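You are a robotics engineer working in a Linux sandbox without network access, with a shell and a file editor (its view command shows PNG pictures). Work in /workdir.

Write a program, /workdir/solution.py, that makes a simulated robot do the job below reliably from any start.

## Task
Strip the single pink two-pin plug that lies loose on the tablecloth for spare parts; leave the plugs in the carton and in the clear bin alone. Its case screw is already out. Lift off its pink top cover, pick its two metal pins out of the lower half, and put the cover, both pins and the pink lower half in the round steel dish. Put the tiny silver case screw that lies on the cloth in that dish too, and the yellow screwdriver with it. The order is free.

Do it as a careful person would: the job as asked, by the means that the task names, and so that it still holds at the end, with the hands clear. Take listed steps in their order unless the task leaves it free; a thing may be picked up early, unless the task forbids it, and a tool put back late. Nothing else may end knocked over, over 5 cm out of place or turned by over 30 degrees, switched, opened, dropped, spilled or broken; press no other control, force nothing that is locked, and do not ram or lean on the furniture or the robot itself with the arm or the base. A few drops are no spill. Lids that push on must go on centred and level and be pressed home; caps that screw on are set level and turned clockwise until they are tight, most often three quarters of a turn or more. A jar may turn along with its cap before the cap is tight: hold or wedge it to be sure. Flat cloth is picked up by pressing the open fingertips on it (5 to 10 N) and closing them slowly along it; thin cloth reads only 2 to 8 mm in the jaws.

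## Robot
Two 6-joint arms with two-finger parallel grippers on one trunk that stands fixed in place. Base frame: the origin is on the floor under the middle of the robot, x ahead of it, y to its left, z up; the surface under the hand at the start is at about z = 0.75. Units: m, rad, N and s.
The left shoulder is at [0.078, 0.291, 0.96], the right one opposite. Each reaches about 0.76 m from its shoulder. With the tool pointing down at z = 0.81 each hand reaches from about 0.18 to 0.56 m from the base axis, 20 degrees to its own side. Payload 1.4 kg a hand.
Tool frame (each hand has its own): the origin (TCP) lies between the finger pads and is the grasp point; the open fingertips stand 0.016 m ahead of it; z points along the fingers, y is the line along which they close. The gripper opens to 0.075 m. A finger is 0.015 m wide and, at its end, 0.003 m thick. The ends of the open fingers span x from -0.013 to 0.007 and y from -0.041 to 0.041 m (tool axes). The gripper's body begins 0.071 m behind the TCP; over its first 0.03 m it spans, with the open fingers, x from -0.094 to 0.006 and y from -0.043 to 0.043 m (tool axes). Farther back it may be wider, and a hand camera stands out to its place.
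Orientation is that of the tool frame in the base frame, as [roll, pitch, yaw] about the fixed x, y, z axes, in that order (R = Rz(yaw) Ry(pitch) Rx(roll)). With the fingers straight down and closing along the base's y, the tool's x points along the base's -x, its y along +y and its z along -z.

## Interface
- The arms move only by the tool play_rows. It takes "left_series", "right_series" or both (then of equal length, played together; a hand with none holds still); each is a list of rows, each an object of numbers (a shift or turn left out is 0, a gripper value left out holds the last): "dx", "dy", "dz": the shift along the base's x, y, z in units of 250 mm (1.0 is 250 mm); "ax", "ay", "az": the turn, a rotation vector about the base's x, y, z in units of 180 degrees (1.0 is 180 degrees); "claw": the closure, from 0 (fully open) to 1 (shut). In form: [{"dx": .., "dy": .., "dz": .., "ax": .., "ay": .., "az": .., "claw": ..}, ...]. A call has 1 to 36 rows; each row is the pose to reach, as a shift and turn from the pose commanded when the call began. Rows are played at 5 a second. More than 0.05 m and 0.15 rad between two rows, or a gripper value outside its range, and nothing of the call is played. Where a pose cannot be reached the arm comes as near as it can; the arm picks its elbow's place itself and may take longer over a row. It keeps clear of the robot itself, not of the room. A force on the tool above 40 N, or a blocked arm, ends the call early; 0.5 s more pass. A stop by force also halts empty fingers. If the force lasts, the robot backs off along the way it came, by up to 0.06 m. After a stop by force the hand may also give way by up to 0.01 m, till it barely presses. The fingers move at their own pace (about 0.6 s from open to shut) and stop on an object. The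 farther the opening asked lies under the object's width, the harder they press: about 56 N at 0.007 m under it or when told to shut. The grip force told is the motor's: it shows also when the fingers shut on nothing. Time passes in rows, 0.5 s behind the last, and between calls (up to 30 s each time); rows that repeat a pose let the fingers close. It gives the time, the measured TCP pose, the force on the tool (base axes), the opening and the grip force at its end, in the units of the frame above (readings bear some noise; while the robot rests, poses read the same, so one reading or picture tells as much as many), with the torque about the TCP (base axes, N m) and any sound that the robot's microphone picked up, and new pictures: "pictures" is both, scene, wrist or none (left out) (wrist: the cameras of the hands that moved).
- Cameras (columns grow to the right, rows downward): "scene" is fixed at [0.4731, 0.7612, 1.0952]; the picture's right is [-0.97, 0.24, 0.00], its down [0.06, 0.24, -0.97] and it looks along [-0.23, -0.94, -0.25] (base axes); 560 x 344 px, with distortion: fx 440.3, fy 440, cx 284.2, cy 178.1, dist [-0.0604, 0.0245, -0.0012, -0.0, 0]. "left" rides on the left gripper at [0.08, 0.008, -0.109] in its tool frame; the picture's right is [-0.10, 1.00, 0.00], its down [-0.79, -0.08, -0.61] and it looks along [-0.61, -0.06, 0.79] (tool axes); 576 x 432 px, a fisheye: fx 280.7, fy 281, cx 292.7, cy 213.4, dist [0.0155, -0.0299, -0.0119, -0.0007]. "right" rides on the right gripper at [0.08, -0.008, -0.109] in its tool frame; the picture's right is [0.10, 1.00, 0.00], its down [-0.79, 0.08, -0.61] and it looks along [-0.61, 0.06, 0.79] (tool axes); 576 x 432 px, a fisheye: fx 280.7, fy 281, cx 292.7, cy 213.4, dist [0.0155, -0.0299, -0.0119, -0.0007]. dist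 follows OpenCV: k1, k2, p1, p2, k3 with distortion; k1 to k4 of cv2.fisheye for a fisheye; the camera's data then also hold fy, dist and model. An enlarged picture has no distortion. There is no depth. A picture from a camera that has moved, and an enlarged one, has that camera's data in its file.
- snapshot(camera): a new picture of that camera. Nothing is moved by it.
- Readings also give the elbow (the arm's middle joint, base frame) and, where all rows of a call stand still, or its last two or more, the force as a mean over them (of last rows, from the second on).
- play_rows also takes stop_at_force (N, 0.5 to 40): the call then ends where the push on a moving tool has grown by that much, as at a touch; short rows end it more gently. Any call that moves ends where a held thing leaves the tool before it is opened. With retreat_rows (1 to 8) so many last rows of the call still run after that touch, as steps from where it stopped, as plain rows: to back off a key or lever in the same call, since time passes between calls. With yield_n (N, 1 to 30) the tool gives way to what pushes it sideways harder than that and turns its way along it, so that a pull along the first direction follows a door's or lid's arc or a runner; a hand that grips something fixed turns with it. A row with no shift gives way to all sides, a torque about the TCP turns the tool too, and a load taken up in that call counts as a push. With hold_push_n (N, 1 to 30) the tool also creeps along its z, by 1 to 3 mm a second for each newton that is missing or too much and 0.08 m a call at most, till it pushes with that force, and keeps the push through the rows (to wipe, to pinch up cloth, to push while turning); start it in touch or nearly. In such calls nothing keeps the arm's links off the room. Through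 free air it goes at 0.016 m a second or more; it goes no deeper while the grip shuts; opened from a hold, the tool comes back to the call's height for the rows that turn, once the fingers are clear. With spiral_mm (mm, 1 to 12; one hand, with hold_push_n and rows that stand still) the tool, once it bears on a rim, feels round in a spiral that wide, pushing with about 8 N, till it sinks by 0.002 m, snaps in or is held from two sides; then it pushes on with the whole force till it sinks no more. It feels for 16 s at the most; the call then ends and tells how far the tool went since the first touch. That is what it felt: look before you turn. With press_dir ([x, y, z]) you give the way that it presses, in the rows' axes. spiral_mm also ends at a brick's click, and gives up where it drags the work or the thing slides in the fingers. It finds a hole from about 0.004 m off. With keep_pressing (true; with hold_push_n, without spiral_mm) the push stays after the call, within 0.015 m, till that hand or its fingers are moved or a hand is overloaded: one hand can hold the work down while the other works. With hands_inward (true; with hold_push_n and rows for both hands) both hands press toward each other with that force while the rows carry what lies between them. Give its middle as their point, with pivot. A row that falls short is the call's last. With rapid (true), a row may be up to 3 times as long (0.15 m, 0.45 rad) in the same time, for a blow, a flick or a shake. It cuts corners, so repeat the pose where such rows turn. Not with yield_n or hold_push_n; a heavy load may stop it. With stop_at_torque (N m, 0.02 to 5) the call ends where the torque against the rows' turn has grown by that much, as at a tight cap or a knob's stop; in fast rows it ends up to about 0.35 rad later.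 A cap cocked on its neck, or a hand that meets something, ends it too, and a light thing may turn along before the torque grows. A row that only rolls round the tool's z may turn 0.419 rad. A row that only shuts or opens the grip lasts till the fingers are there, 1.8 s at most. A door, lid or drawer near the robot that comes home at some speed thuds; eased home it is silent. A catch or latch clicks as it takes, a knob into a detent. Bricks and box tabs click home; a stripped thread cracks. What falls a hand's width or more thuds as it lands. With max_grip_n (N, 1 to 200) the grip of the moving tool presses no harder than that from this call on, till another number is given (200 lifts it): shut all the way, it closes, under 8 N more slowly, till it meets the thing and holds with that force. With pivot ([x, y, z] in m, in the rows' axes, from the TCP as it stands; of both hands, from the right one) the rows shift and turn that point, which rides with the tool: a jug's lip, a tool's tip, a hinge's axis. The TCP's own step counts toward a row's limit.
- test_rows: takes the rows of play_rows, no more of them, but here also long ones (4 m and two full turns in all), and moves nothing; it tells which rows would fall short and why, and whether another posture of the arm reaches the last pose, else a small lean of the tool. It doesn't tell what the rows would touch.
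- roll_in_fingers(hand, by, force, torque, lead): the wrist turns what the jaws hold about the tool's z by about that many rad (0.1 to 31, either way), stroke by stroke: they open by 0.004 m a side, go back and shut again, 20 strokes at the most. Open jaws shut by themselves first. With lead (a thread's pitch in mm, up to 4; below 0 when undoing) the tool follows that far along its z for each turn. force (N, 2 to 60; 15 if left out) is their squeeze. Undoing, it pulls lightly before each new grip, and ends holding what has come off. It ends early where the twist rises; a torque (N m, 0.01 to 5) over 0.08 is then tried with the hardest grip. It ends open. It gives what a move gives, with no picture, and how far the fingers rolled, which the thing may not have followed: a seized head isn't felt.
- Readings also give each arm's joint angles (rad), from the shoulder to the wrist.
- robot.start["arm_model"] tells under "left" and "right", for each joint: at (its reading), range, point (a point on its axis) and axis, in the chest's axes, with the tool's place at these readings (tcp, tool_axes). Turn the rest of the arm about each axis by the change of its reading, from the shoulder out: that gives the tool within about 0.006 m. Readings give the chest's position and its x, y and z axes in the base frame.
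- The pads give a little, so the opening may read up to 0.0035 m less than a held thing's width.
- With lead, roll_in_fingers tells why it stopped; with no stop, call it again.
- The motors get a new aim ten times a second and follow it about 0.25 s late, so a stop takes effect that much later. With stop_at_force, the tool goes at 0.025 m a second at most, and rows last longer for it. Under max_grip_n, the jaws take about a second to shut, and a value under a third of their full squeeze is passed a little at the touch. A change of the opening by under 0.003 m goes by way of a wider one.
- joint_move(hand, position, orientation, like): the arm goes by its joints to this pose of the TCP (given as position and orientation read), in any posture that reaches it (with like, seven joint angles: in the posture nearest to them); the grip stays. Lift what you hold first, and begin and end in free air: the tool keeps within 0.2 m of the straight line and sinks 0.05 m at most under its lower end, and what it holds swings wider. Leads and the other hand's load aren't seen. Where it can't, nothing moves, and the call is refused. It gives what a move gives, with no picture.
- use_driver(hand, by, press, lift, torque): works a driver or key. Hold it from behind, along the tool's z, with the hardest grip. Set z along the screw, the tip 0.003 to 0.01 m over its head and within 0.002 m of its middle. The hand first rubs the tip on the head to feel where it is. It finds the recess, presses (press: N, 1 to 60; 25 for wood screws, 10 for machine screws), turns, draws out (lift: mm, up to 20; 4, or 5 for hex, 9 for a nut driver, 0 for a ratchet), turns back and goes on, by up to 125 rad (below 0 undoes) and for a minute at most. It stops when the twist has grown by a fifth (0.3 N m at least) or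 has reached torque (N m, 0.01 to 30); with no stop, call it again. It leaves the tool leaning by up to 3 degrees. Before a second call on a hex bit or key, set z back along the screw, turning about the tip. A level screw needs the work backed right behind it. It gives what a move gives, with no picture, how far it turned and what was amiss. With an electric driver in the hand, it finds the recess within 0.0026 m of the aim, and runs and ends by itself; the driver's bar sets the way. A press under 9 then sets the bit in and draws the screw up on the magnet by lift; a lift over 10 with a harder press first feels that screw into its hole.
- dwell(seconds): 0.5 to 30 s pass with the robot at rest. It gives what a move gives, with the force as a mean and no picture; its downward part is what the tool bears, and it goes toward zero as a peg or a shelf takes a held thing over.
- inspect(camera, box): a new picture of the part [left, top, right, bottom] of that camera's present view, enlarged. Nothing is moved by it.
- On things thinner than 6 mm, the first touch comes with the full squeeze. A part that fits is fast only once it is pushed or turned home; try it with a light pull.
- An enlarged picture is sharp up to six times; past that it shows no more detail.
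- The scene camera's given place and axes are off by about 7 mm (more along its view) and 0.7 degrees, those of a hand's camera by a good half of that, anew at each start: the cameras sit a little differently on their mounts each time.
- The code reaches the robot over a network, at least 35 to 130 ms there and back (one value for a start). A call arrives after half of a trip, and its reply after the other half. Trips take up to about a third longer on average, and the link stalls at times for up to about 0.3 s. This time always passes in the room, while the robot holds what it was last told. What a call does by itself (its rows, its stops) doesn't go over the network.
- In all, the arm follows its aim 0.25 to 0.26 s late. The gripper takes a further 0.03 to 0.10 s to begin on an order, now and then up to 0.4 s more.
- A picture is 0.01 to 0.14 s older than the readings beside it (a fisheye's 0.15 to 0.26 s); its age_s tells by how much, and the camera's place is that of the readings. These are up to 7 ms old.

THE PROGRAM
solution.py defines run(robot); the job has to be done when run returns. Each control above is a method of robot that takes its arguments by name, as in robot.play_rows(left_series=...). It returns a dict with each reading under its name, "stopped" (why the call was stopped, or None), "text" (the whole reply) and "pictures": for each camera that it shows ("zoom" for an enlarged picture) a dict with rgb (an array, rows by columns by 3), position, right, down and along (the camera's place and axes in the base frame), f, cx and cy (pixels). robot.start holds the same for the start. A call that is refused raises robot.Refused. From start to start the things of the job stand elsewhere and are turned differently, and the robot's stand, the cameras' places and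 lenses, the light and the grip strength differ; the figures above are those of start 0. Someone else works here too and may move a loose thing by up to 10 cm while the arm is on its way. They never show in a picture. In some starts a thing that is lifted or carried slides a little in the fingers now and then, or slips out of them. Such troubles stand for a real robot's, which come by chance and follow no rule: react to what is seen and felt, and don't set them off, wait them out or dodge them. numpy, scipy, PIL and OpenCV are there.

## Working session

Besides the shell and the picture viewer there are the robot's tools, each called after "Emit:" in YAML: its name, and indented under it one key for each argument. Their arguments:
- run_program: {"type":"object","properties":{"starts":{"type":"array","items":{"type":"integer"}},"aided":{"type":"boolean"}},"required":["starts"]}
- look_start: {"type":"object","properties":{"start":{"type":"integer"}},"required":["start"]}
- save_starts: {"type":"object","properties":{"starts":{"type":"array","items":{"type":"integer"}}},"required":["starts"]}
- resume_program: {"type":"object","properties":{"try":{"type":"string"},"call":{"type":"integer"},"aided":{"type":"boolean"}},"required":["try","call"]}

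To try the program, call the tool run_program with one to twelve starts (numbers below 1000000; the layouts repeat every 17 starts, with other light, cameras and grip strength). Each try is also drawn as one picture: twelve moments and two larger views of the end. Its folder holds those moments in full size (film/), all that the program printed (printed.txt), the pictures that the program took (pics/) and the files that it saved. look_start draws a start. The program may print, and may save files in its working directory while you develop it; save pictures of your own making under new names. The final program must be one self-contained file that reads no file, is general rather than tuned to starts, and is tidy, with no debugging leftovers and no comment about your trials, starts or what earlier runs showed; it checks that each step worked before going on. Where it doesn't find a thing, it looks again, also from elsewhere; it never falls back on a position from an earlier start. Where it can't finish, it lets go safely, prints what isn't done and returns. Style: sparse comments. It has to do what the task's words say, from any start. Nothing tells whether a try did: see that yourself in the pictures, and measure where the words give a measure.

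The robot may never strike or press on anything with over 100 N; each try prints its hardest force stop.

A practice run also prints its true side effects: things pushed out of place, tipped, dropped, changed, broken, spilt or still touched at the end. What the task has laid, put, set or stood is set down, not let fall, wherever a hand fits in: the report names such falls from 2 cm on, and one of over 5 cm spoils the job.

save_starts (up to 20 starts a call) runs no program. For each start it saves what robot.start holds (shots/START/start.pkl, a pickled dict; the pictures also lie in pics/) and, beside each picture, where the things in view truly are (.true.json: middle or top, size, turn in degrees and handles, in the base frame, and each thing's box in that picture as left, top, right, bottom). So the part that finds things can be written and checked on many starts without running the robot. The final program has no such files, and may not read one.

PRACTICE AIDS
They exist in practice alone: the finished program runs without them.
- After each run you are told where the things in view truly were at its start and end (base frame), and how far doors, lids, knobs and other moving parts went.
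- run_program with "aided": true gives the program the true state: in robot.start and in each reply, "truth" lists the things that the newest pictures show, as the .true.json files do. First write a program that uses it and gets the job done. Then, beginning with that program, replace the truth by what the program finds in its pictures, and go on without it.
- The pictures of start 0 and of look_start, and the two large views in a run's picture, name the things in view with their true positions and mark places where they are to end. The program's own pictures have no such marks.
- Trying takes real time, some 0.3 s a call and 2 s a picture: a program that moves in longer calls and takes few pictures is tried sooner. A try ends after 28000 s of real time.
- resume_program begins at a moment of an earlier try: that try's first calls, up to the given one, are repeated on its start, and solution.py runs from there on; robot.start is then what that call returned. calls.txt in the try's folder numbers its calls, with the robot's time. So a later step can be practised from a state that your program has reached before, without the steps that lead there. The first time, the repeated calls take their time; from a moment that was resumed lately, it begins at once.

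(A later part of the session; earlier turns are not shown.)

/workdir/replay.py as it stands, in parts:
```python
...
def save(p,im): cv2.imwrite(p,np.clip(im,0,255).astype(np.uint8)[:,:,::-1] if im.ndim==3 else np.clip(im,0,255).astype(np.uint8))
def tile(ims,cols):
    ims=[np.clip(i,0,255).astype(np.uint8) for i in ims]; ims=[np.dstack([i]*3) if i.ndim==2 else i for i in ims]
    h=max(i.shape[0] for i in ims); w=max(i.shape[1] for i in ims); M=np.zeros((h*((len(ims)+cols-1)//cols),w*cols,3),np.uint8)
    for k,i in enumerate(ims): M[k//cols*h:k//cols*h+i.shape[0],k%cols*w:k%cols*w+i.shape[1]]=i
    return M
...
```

```bash
cd /workdir && cat src/a_geometry.py src/b_arm.py
```

```text
"""Strips the loose plug and puts its parts, its screw and the screwdriver in the steel dish.

The arms' readings are only roughly true, so every hand picture is located on a map of the
tablecloth's pattern. Things and fingertips are measured in that map's frame.
"""
import cv2
import numpy as np
from scipy.optimize import least_squares, minimize
from scipy.spatial.transform import Rotation

TABLE = 0.75
UP = np.array([0.0, 0.0, 1.0])
norm = np.linalg.norm


class Trouble(Exception):
    """A step did not work."""


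def turn(vector):
    return Rotation.from_rotvec(vector).as_matrix()


def turn_between(a, b):
    """The rotation vector that takes the axes a to the axes b."""
    return Rotation.from_matrix(b @ np.swapaxes(a, -1, -2)).as_rotvec()


def apply(R, v):
    return (R @ np.asarray(v)[..., None])[..., 0]


def wrap(angle):
    return (angle + np.pi) % (2 * np.pi) - np.pi


def heading(yaw):
    return np.stack([np.cos(yaw), np.sin(yaw), np.zeros_like(yaw)], -1)


def attitude(yaw, pitch=0.0, roll=0.0):
    """Tool axes with the fingers down; a positive pitch leans the fingertips out along the yaw."""
    angles = np.stack(np.broadcast_arrays(yaw, -np.asarray(pitch), roll), -1)
    return Rotation.from_euler('ZYX', angles).as_matrix() * [-1, 1, -1]


def angles_of(R):
    return Rotation.from_matrix(R * [-1, 1, -1]).as_euler('ZYX') * [1, -1, 1]


def blur(image, sigma):
    return cv2.GaussianBlur(image, (0, 0), sigma)


def disc(radius):
    size = 2 * int(round(radius)) + 1
    return cv2.getStructuringElement(cv2.MORPH_ELLIPSE, (size, size))


def sample(image, u, mode=cv2.INTER_LINEAR):
    u = np.asarray(u, np.float32)
    return cv2.remap(image, u[..., 0], u[..., 1], mode)


class View:
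    """A picture with its camera's place t and axes R."""

    def __init__(self, picture):
        self.rgb = np.asarray(picture['rgb'])
        self.focal = np.array([picture['f'], picture.get('fy', picture['f'])])
        self.centre = np.array([picture['cx'], picture['cy']])
        self.size = np.array(self.rgb.shape[1::-1])
        self.dist = np.array(picture['dist']) if picture.get('model') == 'fisheye' else None
        axes = np.stack([picture['right'], picture['down'], picture['along']], 1)
        self.R = Rotation.from_matrix(axes).as_matrix()
        self.t = np.array(picture['position'], float)
        self.clear = np.ones(self.rgb.shape[:2], np.uint8)

    def bent(self, angle):
        a2, k = angle * angle, self.dist
        return angle * (1 + a2 * (k[0] + a2 * (k[1] + a2 * (k[2] + a2 * k[3]))))

    def pixels(self, d):
        """Pixels of points given in the camera's axes."""
        if self.dist is None:
            return self.centre + self.focal * d[..., :2] / np.maximum(d[..., 2:], 1e-3)
        r = np.hypot(d[..., 0], d[..., 1]) + 1e-12
        angle = np.arctan2(r, d[..., 2])
        scale = np.where(angle < 1.3, self.bent(angle), 3.0) / r
        return self.centre + self.focal * d[..., :2] * scale[..., None]

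    def rays(self, u):
        a = (np.asarray(u, float) - self.centre) / self.focal
        r = norm(a, axis=-1, keepdims=True) + 1e-12
        angle = np.arctan(r) if self.dist is None else r
        for _ in range(0 if self.dist is None else 10):
            angle = np.minimum(angle + r - self.bent(angle), 1.35)
        return np.concatenate([a / r * np.sin(angle), np.cos(angle)], -1)

    def project(self, points):
        return self.pixels((np.asarray(points) - self.t) @ self.R)

    def ground(self, u, z=TABLE):
        d = self.rays(u) @ self.R.T
        return self.t + d * (z - self.t[2]) / np.minimum(d[..., 2:], -1e-3)

    def sees(self, points, margin=0):
        u = self.project(np.reshape(points, (-1, 3)))
        inside = ((u >= margin) & (u < self.size - 1 - margin)).all(1)
        return inside & (sample(self.clear, np.clip(u, -1, 1e4)[None], cv2.INTER_NEAREST)[0] > 0)

    def per_metre(self, point):
        return self.focal[0] / norm(np.asarray(point) - self.t)


JOINTS = [0, 1, 3, 4, 5, 6]
FRICTION = np.array([4, 13, 7, 6, 5, 4]) * 1e-3
FULL_OPEN = 0.075
TIP = np.array([-0.004, 0.0, 0.016])
# Error model: joint offsets, sag per N m, turn and shift of the shoulder and of the camera's mount.
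ERROR_MEAN = np.r_[0, 0.012, 0, 0, 0, 0, 0, 0.0005, 0.0005, 0.008, 0.04, 0,
                   0, -0.018, 0, 0, 0, 0, np.zeros(6)]
ERROR_SPREAD = np.r_[0.02, 0.01, 0.01, 0.05, 0.02, 0.05, 1e-6, 0.001, 0.001, 0.01, 0.015, 1e-6,
                     0.01, 0.01, 0.01, 0.002, 0.002, 0.003, [0.008] * 3, [0.005] * 3]
LINK_MASS = np.array([0, 1.3, 1.0, 0.45, 0.4, 0.6])


class Arm:
    """One arm's kinematics. Its poses are those of the point midway between the fingertips' ends."""

    def __init__(self, start, name):
        self.name, self.side = name, 1 if name == 'left' else -1
        model, chest = start['arm_model'][name], np.array(start['chest axes']).T
        self.zero = np.array(model['at'])[JOINTS]
        self.limits = np.array(model['range'])[JOINTS].T
        self.points = np.array(model['point'])[JOINTS] @ chest.T + start['chest position']
        self.axes = np.array(model['axis'])[JOINTS] @ chest.T
        self.axes /= norm(self.axes, axis=1, keepdims=True)
        self.tcp = chest @ model['tcp'] + start['chest position']
        self.tool = Rotation.from_matrix(chest @ np.array(model['tool_axes']).T).as_matrix()
        self.shoulder = self.points[0]
        self.errors = ERROR_MEAN.copy()
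        self.drift = np.eye(3), np.zeros(3)
        self.sightings = []
        self.read(start)
        self.aim = self.q.copy()
        self.opening = FULL_OPEN
        self.measured = False
        self.wide = None
        p, R = self.chain(self.q)[:2]
        view = View(start['pictures'][name])
        self.mount = R.T @ view.R, R.T @ (view.t - p)
        self.tip_in_camera = self.mount[0].T @ (TIP - self.mount[1])

    def read(self, reply):
        p = np.array(reply[self.name + '_position'])
        R = Rotation.from_euler('xyz', reply[self.name + '_orientation']).as_matrix()
        seed = np.array(reply[self.name + '_joint angles'])[JOINTS]
        self.q = self.solve(p, R, seed, self.chain, margin=-0.05)[0]
        self.width = reply[self.name + '_gripper_width']
        self.force = np.array(reply.get(self.name + '_mean force', reply[self.name + '_force']))

    def chain(self, q):
        """The tool's pose as the motors reckon it, and the joints' points and axes."""
        R, t = np.broadcast_to(np.eye(3), q.shape[:-1] + (3, 3)), 0.0
        points, axes = [], []
        for i, (point, axis) in enumerate(zip(self.points, self.axes)):
            points.append(R @ point + t)
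            axes.append(R @ axis)
            R = R @ turn((q[..., i, None] - self.zero[i]) * axis)
            t = points[-1] - R @ point
        return R @ self.tcp + t, R @ self.tool, np.stack(points, -2), np.stack(axes, -2)

    def gravity(self, q):
        _, R, points, axes = self.chain(q)
        ends = np.concatenate([points[..., 1:, :], points[..., 5:, :] + 0.08 * R[..., None, :, 2]], -2)
        lever = (points + ends)[..., None, :, :] / 2 - points[..., :, None, :]
        moment = (np.triu(np.ones((6, 6)))[..., None] * LINK_MASS[:, None] * lever).sum(-2)
        return (np.cross(moment, -9.81 * UP) * axes).sum(-1)

    def modelled_camera(self, q, e):
        p, R, points, axes = self.chain(q + e[:6] + e[6:12] * self.gravity(q))
        lean = turn(e[12:15])
        p, R = self.shoulder + e[15:18] + (p - self.shoulder) @ lean.T, lean @ R
        return p + R @ (self.mount[1] + e[21:24]), R @ self.mount[0] @ turn(e[18:21]), points, axes

    def camera(self, q):
        t, R, points, axes = self.modelled_camera(q, self.errors)
        return t + self.drift[1], self.drift[0] @ R, points, axes

    def tip(self, q):
        t, R, points, axes = self.camera(q)
        return t + R @ self.tip_in_camera, R @ self.mount[0].T, points, axes

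    @property
    def pose(self):
        return self.tip(self.q)[:2]

    @staticmethod
    def jacobian(p, points, axes):
        return np.swapaxes(np.concatenate([np.cross(axes, p[..., None, :] - points), axes], -1), -1, -2)

    def solve(self, p, R, q, forward, margin):
        for _ in range(30):
            at, axes_at, points, axes = forward(q)
            error = np.concatenate([p - at, 0.3 * turn_between(axes_at, R)], -1)
            if np.abs(error).max() < 1e-5:
                break
            J = self.jacobian(at, points, axes) * np.r_[1, 1, 1, 0.3, 0.3, 0.3][:, None]
            Jt = np.swapaxes(J, -1, -2)
            step = np.linalg.solve(Jt @ J + 1e-5 * np.eye(6), Jt @ error[..., None])[..., 0]
            step /= np.maximum(1, np.abs(step).max(-1, keepdims=True) / 0.4)
            q = np.clip(q + step, self.limits[0] + margin, self.limits[1] - margin)
        return q, np.abs(error).max(-1) < 3e-4

    def bearing(self, p):
        return np.arctan2(p[..., 1] - self.shoulder[1], p[..., 0] - self.shoulder[0])

    def radius(self, p):
        return norm(np.asarray(p)[..., :2] - self.shoulder[:2], axis=-1)

    def reach(self, p, R, margin=0.04):
        """Joint angles for these fingertip poses, and which of them can be reached."""
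        bearing = self.bearing(p)
        twist = wrap(angles_of(R)[..., 0] - bearing)
        seed = np.stack(np.broadcast_arrays(bearing * self.axes[0, 2], 0.8, 1.3, 1.0, 1.57,
                                            twist * self.axes[5, 2] / abs(self.axes[5, 2])), -1)
        q, ok = self.solve(p, R, seed, self.tip, margin)
        return q, ok & (q[..., 2] > 0.25)

    def misfit(self, e, gauge=lambda t, R: (t, R)):
        """How far the error model e is from where the camera was seen to be, and from the usual."""
        q, t, R = (np.array(x) for x in zip(*self.sightings))
        t, R = gauge(t, R)
        t0, R0 = self.modelled_camera(q, e)[:2]
        return np.r_[(t - t0).ravel() / 0.0005, turn_between(R0, R).ravel() / 0.002,
                     (e - ERROR_MEAN) / ERROR_SPREAD]

    def learn(self, view):
        self.sightings = self.sightings[:8] + self.sightings[8:][-25:] + [(self.q, view.t, view.R)]
        self.errors = least_squares(self.misfit, self.errors, x_scale=ERROR_SPREAD, loss='soft_l1',
                                    f_scale=2, max_nfev=5).x
        t, R = self.modelled_camera(self.q, self.errors)[:2]
        self.drift = view.R @ R.T, view.t - t

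    def path(self, poses, speed):
        """Joint aims, one a row, that lead through the poses in arcs about the shoulder."""
        def polar(p, R):
            yaw, pitch, roll = angles_of(R)
            return np.r_[self.radius(p), self.bearing(p), p[2], wrap(yaw - self.bearing(p)), pitch, roll]

        at, stations = polar(*self.pose), []
        for pose in poses:
            to = polar(*pose)
            d = to - at
            n = int(max(norm(d[:3] * [1, max(at[0], to[0]), 1]) / speed,
                        norm([d[1] + d[3], d[4], d[5]]) / min(0.11, 5 * speed))) + 1
            stations.extend(at + d * np.arange(1, n + 1)[:, None] / n)
            at = to
        r, bearing, z, twist, pitch, roll = np.transpose(stations)
        p = self.shoulder * [1, 1, 0] + r[:, None] * heading(bearing) + z[:, None] * UP
        R = attitude(twist + bearing, pitch, roll)
        q = self.reach(p, R, margin=0.025)[0]
        if norm(self.tip(q)[0] - p, axis=1).max() > 0.006:
            raise Trouble(f'the {self.name} arm cannot go there')
        aims, lead = [], self.aim - self.q
        for a, b in zip([self.q, *q], q):
            lead = np.clip(lead + 6 * (b - a), -FRICTION, FRICTION)
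            aims.append(b + lead)
        return aims

    def nudge(self, p, R):
        """A joint aim that takes out a small error, mostly without the sticky shoulder joint."""
        at, axes_at, points, axes = self.tip(self.q)
        weight = np.r_[1, 1, 1, 0.02, 0.02, 0.02][:, None]
        J = self.jacobian(at, points, axes) * weight
        error = np.r_[p - at, turn_between(axes_at, R)] * weight[:, 0]
        cost = np.diag(np.square([0.05, 0.25, 0.03, 0.03, 0.03, 0.01]))
        step = np.linalg.solve(J.T @ J + cost, J.T @ error)
        slack = np.maximum(0.8 * FRICTION - np.sign(step) * (self.aim - self.q), 0)
        return self.aim + 0.8 * step + np.sign(step) * slack * np.clip(np.abs(step) / 0.004, 0, 0.7)

    def rows(self, aims, opening):
        p0, R0 = self.chain(self.aim)[:2]
        p, R = self.chain(np.array(aims))[:2]
        values = np.c_[(p - p0) / 0.25, turn_between(R0, R) / np.pi]
        rows = [dict(zip(('dx', 'dy', 'dz', 'ax', 'ay', 'az'), map(float, v))) for v in values]
        return [dict(row, claw=float(1 - opening / FULL_OPEN)) for row in rows]

    def outline(self, opening):
        """Corners of the hand's convex pieces, in the fingertip frame."""
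        pieces = []
        for s in (-1, 1):
            for piece in FINGER:
                pieces.append(piece * [1, s, 1] + [0, s * opening / 2, 0])
        return pieces + [BODY]


# A finger as (x, thickness, z) corners, and the gripper's body.
FINGER = [np.array([(x, y, z) for xs, t, z in levels for x in xs for y in (0, t)]) for levels in (
    [((0.005, -0.005), 0.003, 0.0), ((0.009, -0.024), 0.008, -0.025)],
    [((0.009, -0.024), 0.008, -0.025), ((0.010, -0.045), 0.018, -0.048)],
    [((0.010, -0.045), 0.018, -0.048), ((0.010, -0.090), 0.026, -0.064), ((0.010, -0.090), 0.026, -0.085)])]
BODY = np.array([(x, y, z) for x in (0.008, -0.09) for y in (-0.05, 0.05) for z in (-0.075, -0.12)])
```

```bash
cd /workdir && cat src/c_cloth.py src/e_rig.py src/dev_rec.py exp.py
```

```text
CELL = 0.0015
ORIGIN = np.array([0.0, -0.72, TABLE])
MAP_SHAPE = (570, 1000)


def cell_points(ij, z=TABLE):
    ij = np.asarray(ij, float)
    return np.concatenate([ORIGIN[:2] + ij * CELL, np.full(ij.shape[:-1] + (1,), z)], -1)


def cells_of(points):
    return (np.asarray(points)[..., :2] - ORIGIN[:2]) / CELL


def from_above(view, z=TABLE):
    """The picture laid on the plane at height z: its colours, and a weight that is 0 where it is unseen."""
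    coarse = np.stack(np.meshgrid(*(np.arange(0, n, 5) + 2 for n in MAP_SHAPE), indexing='ij'), -1)
    d = (cell_points(coarse, z) - view.t) @ view.R
    range2 = (d * d).sum(-1)
    footprint = range2 / (view.t[2] - z) / view.focal[0]
    weight = np.where((footprint < 0.004) & (d[..., 2] > 0.45 * np.sqrt(range2)),
                      np.maximum(footprint / 0.001, 0.8) ** -2, 0)
    u = cv2.resize(view.pixels(d).astype(np.float32), MAP_SHAPE[::-1], interpolation=cv2.INTER_CUBIC)
    weight = cv2.resize(weight.astype(np.float32), MAP_SHAPE[::-1], interpolation=cv2.INTER_NEAREST)
    seen = cv2.erode(sample(view.clear, u, cv2.INTER_NEAREST), disc(1))
    return sample(view.rgb, u).astype(np.float32), weight * seen


def balanced(rgb, seen):
    """The colours with the cloth made grey."""
    return rgb / np.maximum(np.median(rgb[seen], 0), 1)


def pattern_of(view):
    """The cloth's pattern at even contrast, and its weight."""
    rgb, weight = from_above(view)
    colour = blur(rgb, 1.5) + 15
    weight = weight * (colour.min(2) > 0.6 * colour.max(2))
    seen = (weight > 0).astype(np.float32)

    def smooth(a, sigma):
        return blur(a * seen, sigma) / (blur(seen, sigma) + 1e-3)

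    grey = np.sqrt(rgb.mean(2) + 4)
    pattern = smooth(grey, 1) - smooth(grey, 6)
    pattern /= np.sqrt(smooth(pattern * pattern, 12) + 0.03)
    return np.clip(pattern, -2.5, 2.5) * seen, weight


def match_patches(a, b, half, search, step, least):
    """Pairs of table points at which the patterns a and b look alike."""
    size = (2 * half + 1,) * 2
    whole = cv2.blur((a[1] > 0).astype(np.float32), size) > 0.97
    whole &= cv2.blur((b[1] > 0).astype(np.float32), size) > (0.97 if search < 10 else 0.6)
    edge, found = half + search, []
    for i, j in np.argwhere(whole[edge:-edge:step, edge:-edge:step]) * step + edge:
        score = cv2.matchTemplate(b[0][i - edge:i + edge + 1, j - edge:j + edge + 1],
                                  a[0][i - half:i + half + 1, j - half:j + half + 1], cv2.TM_CCOEFF_NORMED)
        _, best, _, (x, y) = cv2.minMaxLoc(score)
        if best > least and 0 < min(x, y) and max(x, y) < 2 * search:
            fine = [0.5 * (s[0] - s[2]) / (s[0] - 2 * s[1] + s[2] - 1e-9)
                    for s in (score[y - 1:y + 2, x], score[y, x - 1:x + 2])]
            found.append([(i, j), (i + y - search + fine[0], j + x - search + fine[1])])
    found = cell_points(np.reshape(found, (-1, 2, 2)))
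    return found[:, 0], found[:, 1]


def landing(t, R, rays):
    """Where rays meet the table, and how that moves with a turn and a shift of the camera."""
    d = apply(R, rays)
    arm = d * (TABLE - t[..., 2:]) / d[:, 2:]
    flat = np.concatenate([np.broadcast_to(np.eye(2), (len(d), 2, 2)), -d[:, :2, None] / d[:, 2:, None]], 2)
    spin = np.stack([np.cross(axis, arm) for axis in np.eye(3)], -1)
    return (t + arm)[:, :2], np.concatenate([flat @ spin, flat], 2)


class ClothMap:
    def __init__(self):
        self.total = np.zeros(MAP_SHAPE, np.float32)
        self.weight = np.zeros(MAP_SHAPE, np.float32)

    def add(self, view):
        pattern, weight = pattern_of(view)
        self.total += pattern * weight
        self.weight += weight

    def locate(self, view, rough=False):
        """Corrects the view's pose so that it fits the map; False if it does not."""
        known = self.total / (self.weight + 1e-9), self.weight
        t0, R0 = view.t, view.R
        prior = np.r_[[0.04 if rough else 0.01] * 3, [0.015 if rough else 0.003] * 3] ** -2.0
        stages = [(22, 36, 12, 0.5, 0.004)] * rough + [(16, 7, 12, 0.6, 0.001), (13, 3, 9, 0.7, 0.0003)]
        miss = np.zeros(0)
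        for *search, noise in stages:
            a, b = match_patches(pattern_of(view), known, *search)
            if len(a) >= 8 and search[1] > 10:
                agree = cv2.estimateAffine2D(a[:, :2] * 1e3, b[:, :2] * 1e3, ransacReprojThreshold=5)[1].ravel() > 0
                a, b = a[agree], b[agree]
            if len(a) < 8:
                miss = np.zeros(0)
                break
            rays = view.rays(view.project(a))
            for widen in (8, 4, 2, 1, 1, 1):
                at, J = landing(view.t, view.R, rays)
                error = at - b[:, :2]
                miss = norm(error, axis=1)
                w = 0.25 / ((widen * noise) ** 2 + miss ** 2)
                moved = np.r_[turn_between(R0, view.R), view.t - t0]
                step = -np.linalg.solve(np.einsum('n,nij,nik->jk', w, J, J) + np.diag(prior),
                                        np.einsum('n,nij,ni->j', w, J, error) + prior * moved)
                view.R, view.t = turn(step[:3]) @ view.R, view.t + step[3:]
        good = (miss < (0.0015 if rough else 0.0007)).sum()
        if good < max(15, 0.5 * len(miss)):
            view.t, view.R = t0, R0
            return False
        return True


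def adjust_bundle(views, spreads):
    """Moves the views, each near where it is, till they agree with each other on the cloth."""
    patterns, pairs = [pattern_of(v) for v in views], []
    for i, first in enumerate(views):
        for j, second in enumerate(views[:i]):
            a, b = match_patches(patterns[i], patterns[j], 13, 4, 20, 0.8)
            if len(a) > 3:
                pairs.append((i, j, first.rays(first.project(a)), second.rays(second.project(b))))
    before = [(v.t, v.R) for v in views]
    n, prior = len(views), np.repeat(spreads, 3) ** -2.0
    for widen in (4, 2, 1, 1, 1, 1, 1, 1):
        H, g, shrink = np.kron(np.eye(n), np.diag(prior)), np.zeros((n, 6)), 0.0
        for i, j, rays_i, rays_j in pairs:
            a, Ja = landing(views[i].t, views[i].R, rays_i)
            b, Jb = landing(views[j].t, views[j].R, rays_j)
            miss2 = ((a - b) ** 2).sum(1)
            w = 0.25 / ((widen * 0.0003) ** 2 + miss2)
            J, index = np.concatenate([Ja, -Jb], 2), np.r_[6 * i:6 * i + 6, 6 * j:6 * j + 6]
            H[np.ix_(index, index)] += np.einsum('n,nij,nik->jk', w, J, J)
            g.ravel()[index] += np.einsum('n,nij,ni->j', w, J, a - b)
            shrink += w @ miss2
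        # A smaller map has smaller misses; that must not count as a better fit.
        g[:, 5] -= shrink / sum(v.t[2] - TABLE for v in views)
        g += prior * [np.r_[turn_between(R, v.R), v.t - t] for v, (t, R) in zip(views, before)]
        for v, step in zip(views, -np.linalg.solve(H, g.ravel()).reshape(n, 6)):
            v.R, v.t = turn(step[:3]) @ v.R, v.t + step[3:]


def regauge(g, t, R):
    """Shifts, turns and scales camera poses about the table's plane."""
    middle, spin = np.array([0.4, 0, TABLE]), turn(g[2] * UP)
    return middle + [g[0], g[1], 0] + (1 + g[3]) * (t - middle) @ spin.T, spin @ R


def fit_arms(arms):
    """Finds the arms' errors together with the map's true place and scale, which it returns."""
    def misfit(x):
        return np.concatenate([arm.misfit(e, lambda t, R: regauge(x[:4], t, R))
                               for arm, e in zip(arms, x[4:].reshape(len(arms), -1))])

    x = least_squares(misfit, np.r_[np.zeros(4), np.tile(ERROR_MEAN, len(arms))], loss='soft_l1', f_scale=2,
                      x_scale=np.r_[[0.01] * 4, np.tile(ERROR_SPREAD, len(arms))], max_nfev=25).x
    for arm, e in zip(arms, x[4:].reshape(len(arms), -1)):
        arm.errors, arm.drift = e, (np.eye(3), np.zeros(3))
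        arm.sightings = [(q, *regauge(x[:4], t, R)) for q, t, R in arm.sightings]
    return x[:4]


# Survey poses of the left hand (x, y, z, yaw, pitch); the right hand's are mirrored.
SURVEY = [(0.40, 0.16, 0.93, -0.3, 0.0), (0.38, 0.13, 0.86, 0.7, 0.0), (0.53, 0.14, 0.88, -0.2, 0.45),
          (0.48, 0.34, 0.92, 0.5, 0.15), (0.33, 0.33, 0.85, -1.2, -0.1), (0.29, 0.17, 0.90, -0.5, -0.25)]
PARK = (0.27, 0.33, 0.95, 0.0, 0.0)


def hand_pose(arm, x, y, z, yaw, pitch):
    return np.array([x, arm.side * y, z]), attitude(arm.side * yaw, pitch)


class Rig:
    """The robot, moving and seeing in the frame of the cloth map."""

    def __init__(self, robot):
        self.robot = robot
        self.arms = [Arm(robot.start, name) for name in ('left', 'right')]
        self.cloth = ClothMap()
        self.stopped = None

    def play(self, aims, **options):
        """Plays joint aims {arm: rows}; False if the robot ended the call early."""
        count = max(map(len, aims.values()))
        aims = {arm: list(q) + [q[-1]] * (count - len(q)) for arm, q in aims.items()}
        for first in range(0, count, 36):
            series = {arm.name + '_series': arm.rows(q[first:first + 36], arm.opening) for arm, q in aims.items()}
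            reply = self.robot.play_rows(**series, pictures='none', **options)
            self.stopped = reply['stopped']
            for arm in self.arms:
                arm.read(reply)
            for arm, q in aims.items():
                arm.aim = q[first:first + 36][-1]
                if self.stopped or np.abs(arm.aim - arm.q).max() > 0.12:
                    arm.aim, self.stopped = arm.q.copy(), self.stopped or 'fell short'
            if self.stopped:
                return False
        return True

    def move(self, arm, *poses, speed=0.03):
        aims = arm.path(poses, speed)
        return self.play({arm: aims + aims[-1:]})

    def settle(self, arm, p, R, within=0.001, tries=6):
        """Nudges the fingertips to the pose; an error across the pads counts less."""
        for _ in range(tries):
            if norm((p - arm.pose[0]) @ R * [0.5, 1, 1]) < within:
                return True
            if not self.play({arm: [arm.nudge(p, R)]}):
                return False
        return norm((p - arm.pose[0]) @ R * [0.5, 1, 1]) < within

    def place_view(self, arm, picture):
        view = View(picture)
        view.t, view.R = arm.camera(arm.q)[:2]
        for piece in arm.outline(max(arm.width, 0)):
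            edges = piece[:, None] + np.linspace(0, 1, 4)[:, None, None, None] * (piece[None] - piece[:, None])
            d = edges.reshape(-1, 3) @ arm.mount[0] + arm.tip_in_camera
            u = view.pixels(d[d[:, 2] > 0.3 * norm(d, axis=1)])
            cv2.fillConvexPoly(view.clear, cv2.convexHull(np.round(u).astype(np.int32)), 0)
        slack = 0.001 if arm.measured else 0.01
        view.clear = cv2.erode(view.clear, disc(1 + slack * view.focal[0] / 0.15))
        return view

    def look(self, arm):
        """A hand picture, located on the cloth; the arm learns its true place from it."""
        view = self.place_view(arm, self.robot.snapshot(camera=arm.name)['pictures'][arm.name])
        view.located = self.cloth.locate(view) or (self.cloth.locate(view, rough=True) and self.cloth.locate(view))
        if view.located:
            arm.learn(view)
        arm.wide = view
        return view

    def zoom(self, arm, point, half):
        """An enlarged picture that reaches about half metres to each side of the point."""
        wide = arm.wide
        wide.t, wide.R = arm.camera(arm.q)[:2]
        size = np.clip(half * wide.per_metre(point), 48, 140)
        u = np.clip(wide.project(point), size, wide.size - size)
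        box = [int(x) for x in np.r_[u - size, u + size]]
        return self.place_view(arm, self.robot.inspect(camera=arm.name, box=box)['pictures']['zoom'])

    def survey(self):
        """Maps the cloth with both hands and finds the arms' errors."""
        shots = [(arm, arm.q, self.place_view(arm, self.robot.start['pictures'][arm.name])) for arm in self.arms]
        for k in range(len(SURVEY)):
            aims = {arm: arm.path([hand_pose(arm, *SURVEY[k if arm.side > 0 else -1 - k])], 0.035)
                    for arm in self.arms}
            self.play({arm: q + q[-1:] * 2 for arm, q in aims.items()})
            for arm in self.arms:
                picture = self.robot.snapshot(camera=arm.name)['pictures'][arm.name]
                shots.append((arm, arm.q, self.place_view(arm, picture)))
                arm.wide = shots[-1][2]
        self.calibrate(shots)

    def calibrate(self, shots):
        """Joins the survey's pictures, given as (arm, joint angles, view), into the map."""
        waiting = sorted(shots, key=lambda shot: -pattern_of(shot[2])[1].sum() * (shot[2].t[2] - TABLE))
        joined = [waiting.pop(0)]
        self.cloth.add(joined[0][2])
        for _ in range(2):
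            for shot in list(waiting):
                arm, q, view = shot
                same = [s for s in joined if s[0] is arm]
                if same:
                    _, near_q, near = min(same, key=lambda s: norm(s[2].t - view.t))
                    (t, R), (t0, R0) = arm.camera(q)[:2], arm.camera(near_q)[:2]
                    view.t, view.R = t + near.t - t0, near.R @ R0.T @ R
                if self.cloth.locate(view, rough=True):
                    joined.append(shot)
                    waiting = [s for s in waiting if s is not shot]
                    self.cloth.add(view)
        self.views = [view for _, _, view in joined]
        for arm in self.arms:
            if sum(shot[0] is arm for shot in joined) < 2:
                raise Trouble(f"the {arm.name} hand's pictures do not fit the cloth")
        for _ in range(2):
            adjust_bundle(self.views, (0.05, 0.02))
        for arm in self.arms:
            arm.sightings = [(q, view.t, view.R) for owner, q, view in joined if owner is arm]
        gauge = fit_arms(self.arms)
        self.cloth = ClothMap()
        for view in self.views:
            view.t, view.R = regauge(gauge, view.t, view.R)
            self.cloth.add(view)


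import pickle as _pickle, time as _time
np.set_printoptions(precision=4, suppress=True, linewidth=200)


class Recorder:
    def __init__(self, robot):
        self._robot, self._log, self._pic = robot, [], 0
        self.Refused = robot.Refused
        self.start = robot.start
        self._keep('start', {}, robot.start)

    def _keep(self, name, args, r):
        light = {k: v for k, v in r.items() if k != 'pictures'}
        light['pictures'] = {c: dict({k: v for k, v in p.items() if k != 'rgb'}, file=f'{self._pic:03d}_{c}.png')
                             for c, p in (r.get('pictures') or {}).items()}
        self._pic += bool(r.get('pictures'))
        self._log.append((name, args, light))
        if r.get('stopped'):
            print('   [stopped]', len(self._log) - 1, r['stopped'])

    def __getattr__(self, name):
        def call(**args):
            r = getattr(self._robot, name)(**args)
            self._keep(name, args, r)
            return r
        return call

    def save(self):
        _pickle.dump(self._log, open('log.pkl', 'wb'))


def run(robot):
    robot = Recorder(robot)
    try: collect(robot)
    finally: robot.save()

def collect(robot):
    rig = Rig(robot)
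    rig.survey()
    def truth():
        T = {}
        for _, _, r in robot._log:
            for t in r.get('truth') or []:
                if 'centre' in t: T[t['name'], tuple(np.round(t['centre'], 2))] = np.array(t['centre'])
        return T
    def goto(arm, p, yaw, pitch):
        for pt in np.arange(pitch, 0.8, 0.05):
            if arm.reach(p, attitude(yaw, pt), 0.08)[1]: break
        other = rig.arms[arm.side > 0]
        rig.move(other, hand_pose(other, *PARK)) if norm(other.pose[0] - hand_pose(other, *PARK)[0]) > 0.03 else 0
        rig.move(arm, (p, attitude(yaw, pt)))
        E = [(arm.pose[0] - p) * 1000]
        for _ in range(3):
            rig.play({arm: [arm.nudge(p, attitude(yaw, pt))]}); E.append((arm.pose[0] - p) * 1000)
        print(np.round(E, 1).tolist())
        arm.wide = rig.place_view(arm, robot.snapshot(camera=arm.name)['pictures'][arm.name])
    for arm in rig.arms:
        t = arm.pose[0]
        rig.zoom(arm, t, 0.052)
    plug = [v for k, v in truth().items() if k[0] == 'plug cover'][0]
    arm = min(rig.arms, key=lambda a: a.radius(plug))
    b = arm.bearing(plug)
    goto(arm, plug * [1, 1, 0] - 0.09 * heading(b) + 0.89 * UP, b, -0.1)
    for off in (-0.14, 0, 0.14):
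        rig.zoom(arm, plug - 0.11 * heading(b) + off * heading(b + np.pi / 2), 0.085)
    rig.zoom(arm, plug, 0.085)
    for k, p in sorted(truth().items()):
        if k[0] in ('plug cover', 'plug pin', 'case screw'):
            arm = min(rig.arms, key=lambda a: a.radius(p))
            b = arm.bearing(p)
            goto(arm, p * [1, 1, 0] - 0.01 * heading(b) + 0.815 * UP, b, 0.0)
            rig.zoom(arm, p, 0.04)
```

```bash
cd /workdir && cat replay.py t2.py mont.py && ls runs/006_start0 runs/006_start0/pics | head -90
```

```text
import pickle, glob, cv2, numpy as np, os
def load_log(run):
    log=pickle.load(open(run+'/log.pkl','rb'))
    files=sorted(os.path.basename(f) for f in glob.glob(run+'/pics/*.png'))
    nums=sorted({f[:-4].split('_')[0] for f in files},key=int); k=0
    for name,args,r in log:
        if r['pictures']:
            for c,p in r['pictures'].items():
                p['file']=f'{run}/pics/{nums[k]}_{c}.png'; p['rgb']=cv2.imread(p['file'])[:,:,::-1].copy()
            k+=1
    return log
def truth_of(log):
    T={}
    for _,_,r in log:
        for t in r.get('truth') or []:
            if 'centre' in t: T[t['name'],tuple(np.round(t['centre'],2))]=t
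    return list(T.values())
def save(p,im): cv2.imwrite(p,np.clip(im,0,255).astype(np.uint8)[:,:,::-1] if im.ndim==3 else np.clip(im,0,255).astype(np.uint8))
def tile(ims,cols):
    ims=[np.clip(i,0,255).astype(np.uint8) for i in ims]; ims=[np.dstack([i]*3) if i.ndim==2 else i for i in ims]
    h=max(i.shape[0] for i in ims); w=max(i.shape[1] for i in ims); M=np.zeros((h*((len(ims)+cols-1)//cols),w*cols,3),np.uint8)
    for k,i in enumerate(ims): M[k//cols*h:k//cols*h+i.shape[0],k%cols*w:k%cols*w+i.shape[1]]=i
    return M
def source():
    return ''.join(open(f).read() for f in sorted(glob.glob('/workdir/src/[a-z]_*.py')))
from replay import *
import sys,time
exec(source()); np.set_printoptions(precision=2, suppress=True, linewidth=200)
class Fake: pass
def process(run):
    log=load_log(run); robot=Fake(); robot.start=log[0][2]; rig=Rig(robot); A={a.name:a for a in rig.arms}
    shots=[(a,a.q,rig.place_view(a,robot.start['pictures'][a.name])) for a in rig.arms]; done=False; out=[]
    for name,args,r in log[1:]:
        if name=='play_rows':
            for a in rig.arms: a.read(r)
        elif not done:
            a=A[args['camera']]; shots.append((a,a.q,rig.place_view(a,r['pictures'][a.name])))
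            if len(shots)==14:
                t=time.time(); rig.calibrate(shots); done=True
                print(run,'joined',len(rig.views),'time',round(time.time()-t,1))
                for a in rig.arms:
                    m=a.misfit(a.errors)[:-24].reshape(2,-1,3)
                    print('  ',a.name,len(a.sightings),'rms mm',m[0].std(0)*.5,'deg',m[1].std(0)*.115,'z',((a.errors-ERROR_MEAN)/ERROR_SPREAD).round(1))
        else:
            a=A[args['camera']]; p=list(r['pictures'].values())[0]; v=rig.place_view(a,p); v.arm=a.name; v.file=p['file']; v.kind=name; v.width=a.width
            if name=='snapshot':
                t0,R0=v.t,v.R; t=time.time(); ok=rig.cloth.locate(v); t1=time.time()
                if ok: a.learn(v)
                print('    look',a.name,ok,(v.t-t0)*1000,np.degrees(turn_between(R0,v.R)),round(t1-t,2),round(time.time()-t1,2))
            out.append(v)
    rig.robot=None
    pickle.dump(dict(arms=[a.__dict__ for a in rig.arms],views=[v.__dict__ for v in rig.views],later=[v.__dict__ for v in out],cloth=rig.cloth.__dict__,truth=truth_of(log)),open(run+'/cal.pkl','wb'))
    return rig
ims=[]
for run in sys.argv[1:]:
    rig=process(run); ims.append((rig.cloth.total/(rig.cloth.weight+1e-9)*50+100)[::-1,::-1])
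save('pics/a.png',tile(ims,2))
import sys
from PIL import Image, ImageDraw
def mont(files, out, cols=3, cell=None):
    ims=[Image.open(f).convert('RGB') for f in files]
    if cell:
        ims=[im.resize((cell,int(im.size[1]*cell/im.size[0])), Image.LANCZOS) for im in ims]
    w=max(i.size[0] for i in ims); h=max(i.size[1] for i in ims)
    rows=(len(ims)+cols-1)//cols
    M=Image.new('RGB',(cols*w,rows*h))
    d=ImageDraw.Draw(M)
    for i,im in enumerate(ims):
        M.paste(im,((i%cols)*w,(i//cols)*h))
        d.text(((i%cols)*w+3,(i//cols)*h+3), '/'.join(files[i].split('/')[-3:]).replace('pics/',''), fill=(0,255,0))
    M.save(out)
if __name__=='__main__':
    mont(sys.argv[4:], sys.argv[1], int(sys.argv[2]), int(sys.argv[3]) or None)
runs/006_start0:
cal.pkl
calls.txt
film
film.png
log.pkl
pics
printed.txt
solution.py

runs/006_start0/pics:
000_left.json
000_left.png
000_right.json
000_right.png
000_scene.json
000_scene.png
002_left.json
002_left.png
003_right.json
003_right.png
006_left.json
006_left.png
007_right.json
007_right.png
009_left.json
009_left.png
010_right.json
010_right.png
013_left.json
013_left.png
014_right.json
014_right.png
016_left.json
016_left.png
017_right.json
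017_right.png
020_left.json
020_left.png
021_right.json
021_right.png
022_zoom.json
022_zoom.png
023_zoom.json
023_zoom.png
030_left.json
030_left.png
031_zoom.json
031_zoom.png
032_zoom.json
032_zoom.png
033_zoom.json
033_zoom.png
034_zoom.json
034_zoom.png
040_left.json
040_left.png
041_zoom.json
041_zoom.png
047_left.json
047_left.png
048_zoom.json
048_zoom.png
054_left.json
054_left.png
055_zoom.json
055_zoom.png
062_right.json
062_right.png
063_zoom.json
063_zoom.png
```

View /workdir/start0/pics/000_scene.png

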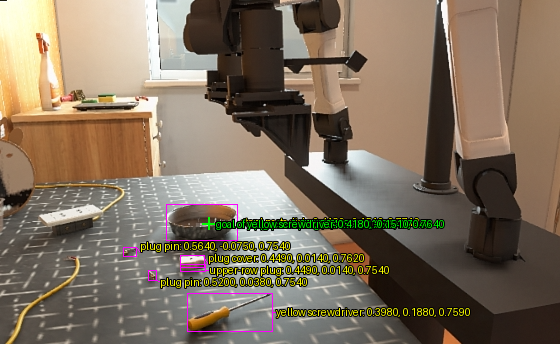

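```bash
cd /workdir && python3 mont.py pics/m.png 4 400 runs/006_start0/pics/0{22,23,31,32,33,34,41,48,55,63}_zoom.png && cat shots/0/pics/*scene*.true.json | head -60; cat runs/006_start0/printed.txt | tail -30
```

```text
{"time_s": 0.0, "things": [{"name": "plug cover", "centre": [0.449, 0.014, 0.762], "size": [0.028, 0.043, 0.008], "yaw": -90.0, "tilt": 0, "foot_top_z": [0.758, 0.766], "box": [180, 255, 204, 267]}, {"name": "parts dish", "top": [0.418, -0.151, 0.764], "size": [0.094, 0.094], "yaw": -167.0}, {"name": "plug pin", "centre": [0.564, -0.075, 0.754], "size": [0.006, 0.029, 0.009], "yaw": 134.0, "tilt": 7, "foot_top_z": [0.747, 0.76], "box": [123, 247, 136, 256]}, {"name": "plug pin", "centre": [0.52, 0.038, 0.754], "size": [0.006, 0.029, 0.009], "yaw": -160.0, "tilt": 7, "foot_top_z": [0.747, 0.76], "box": [148, 270, 156, 280]}, {"name": "upper-row plug", "centre": [0.449, 0.014, 0.754], "size": [0.028, 0.043, 0.008], "yaw": -90.0, "tilt": 0, "foot_top_z": [0.75, 0.758], "box": [180, 264, 205, 271]}, {"name": "yellow screwdriver", "centre": [0.398, 0.188, 0.759], "size": [0.141, 0.017, 0.017], "yaw": -155.0, "tilt": 0, "foot_top_z": [0.75, 0.767], "box": [187, 293, 272, 331]}, {"name": "steel parts dish", "centre": [0.418, -0.151, 0.771], "size": [0.15, 0.146, 0.042], "yaw": -167.0, "tilt": 0, "foot_top_z": [0.75, 0.792], "box": [166, 204, 237, 240]}, {"name": "remote control", "centre": [0.579, 0.42, 0.761], "size": [0.044, 0.188, 0.022], "yaw": -92.0, "tilt": 0, "foot_top_z": [0.75, 0.772]}]}[[-1.1, -0.9, 1.8], [-0.6, -0.5, 0.2], [-0.5, 0.2, -0.1], [-0.3, 1.0, -2.1]]
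[[1.2, -2.6, -1.3], [0.5, -0.8, 0.1], [-0.7, 0.3, 0.8], [0.9, -1.5, 0.5]]
[[-0.8, 2.7, -2.2], [0.0, -0.0, -0.4], [1.6, -0.6, 2.9], [-1.6, -0.1, -3.9]]
[[-2.1, 4.8, -2.3], [11.2, -6.1, 1.7], [-7.4, 3.6, -12.5], [-0.4, 0.2, -0.1]]
[[-0.9, 1.4, 2.7], [-3.9, -2.3, -9.3], [-1.2, -0.5, -4.3], [0.7, 0.5, 0.5]]
```

View /workdir/pics/m.png

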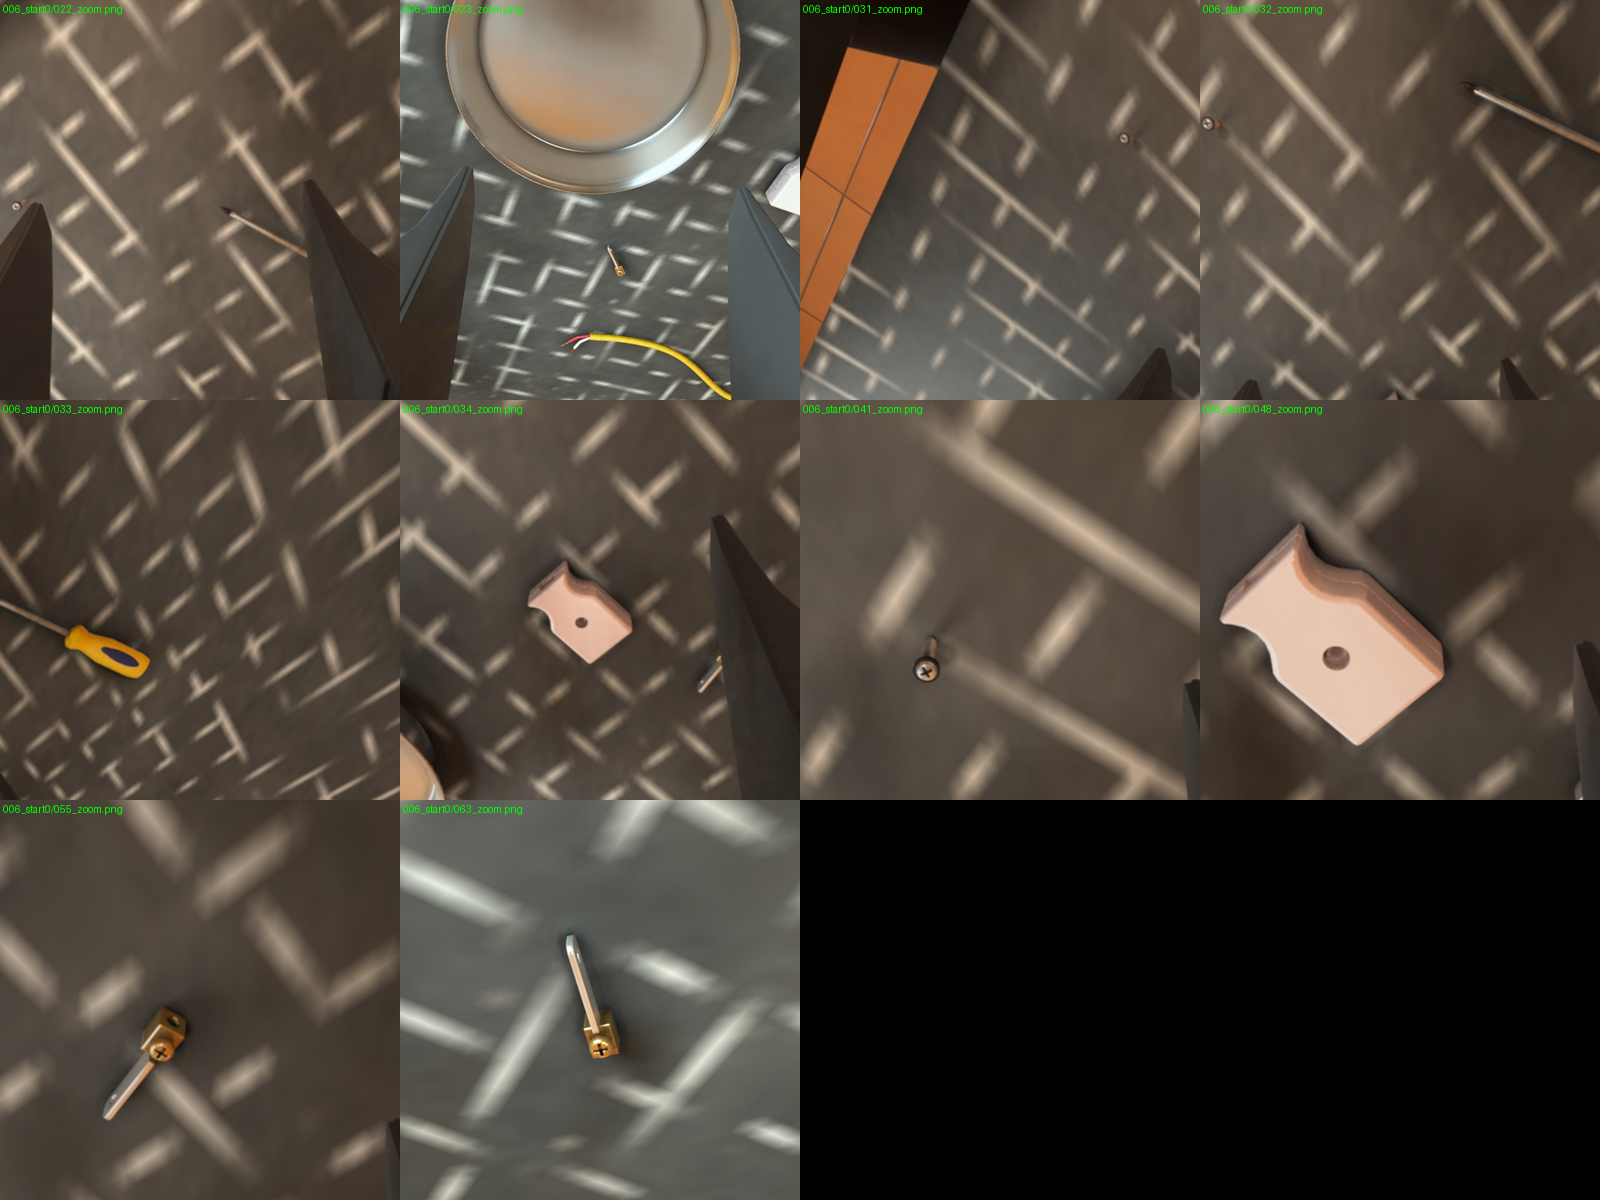

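```bash
cd /workdir && python3 - <<'E'
from replay import *
ims=[]
for r in (0,3,7,10):
    fs=sorted(glob.glob(f'runs/006_start{r}/pics/*_zoom.png'))[:2]
    for f in fs:
        im=cv2.imread(f)[:,:,::-1].astype(float)
        im=255*(im/255)**0.6
        ims.append(cv2.resize(im,(400,400),interpolation=cv2.INTER_AREA))
for n in ('013','014','016','019'):
    im=cv2.imread(f'runs/004_start12/pics/{n}_zoom.png')[:,:,::-1].astype(float)
    ims.append(cv2.resize(255*(im/255)**0.6,(400,400),interpolation=cv2.INTER_AREA))
save('pics/m.png',tile(ims,4))
E
```

```text
(no output)
```

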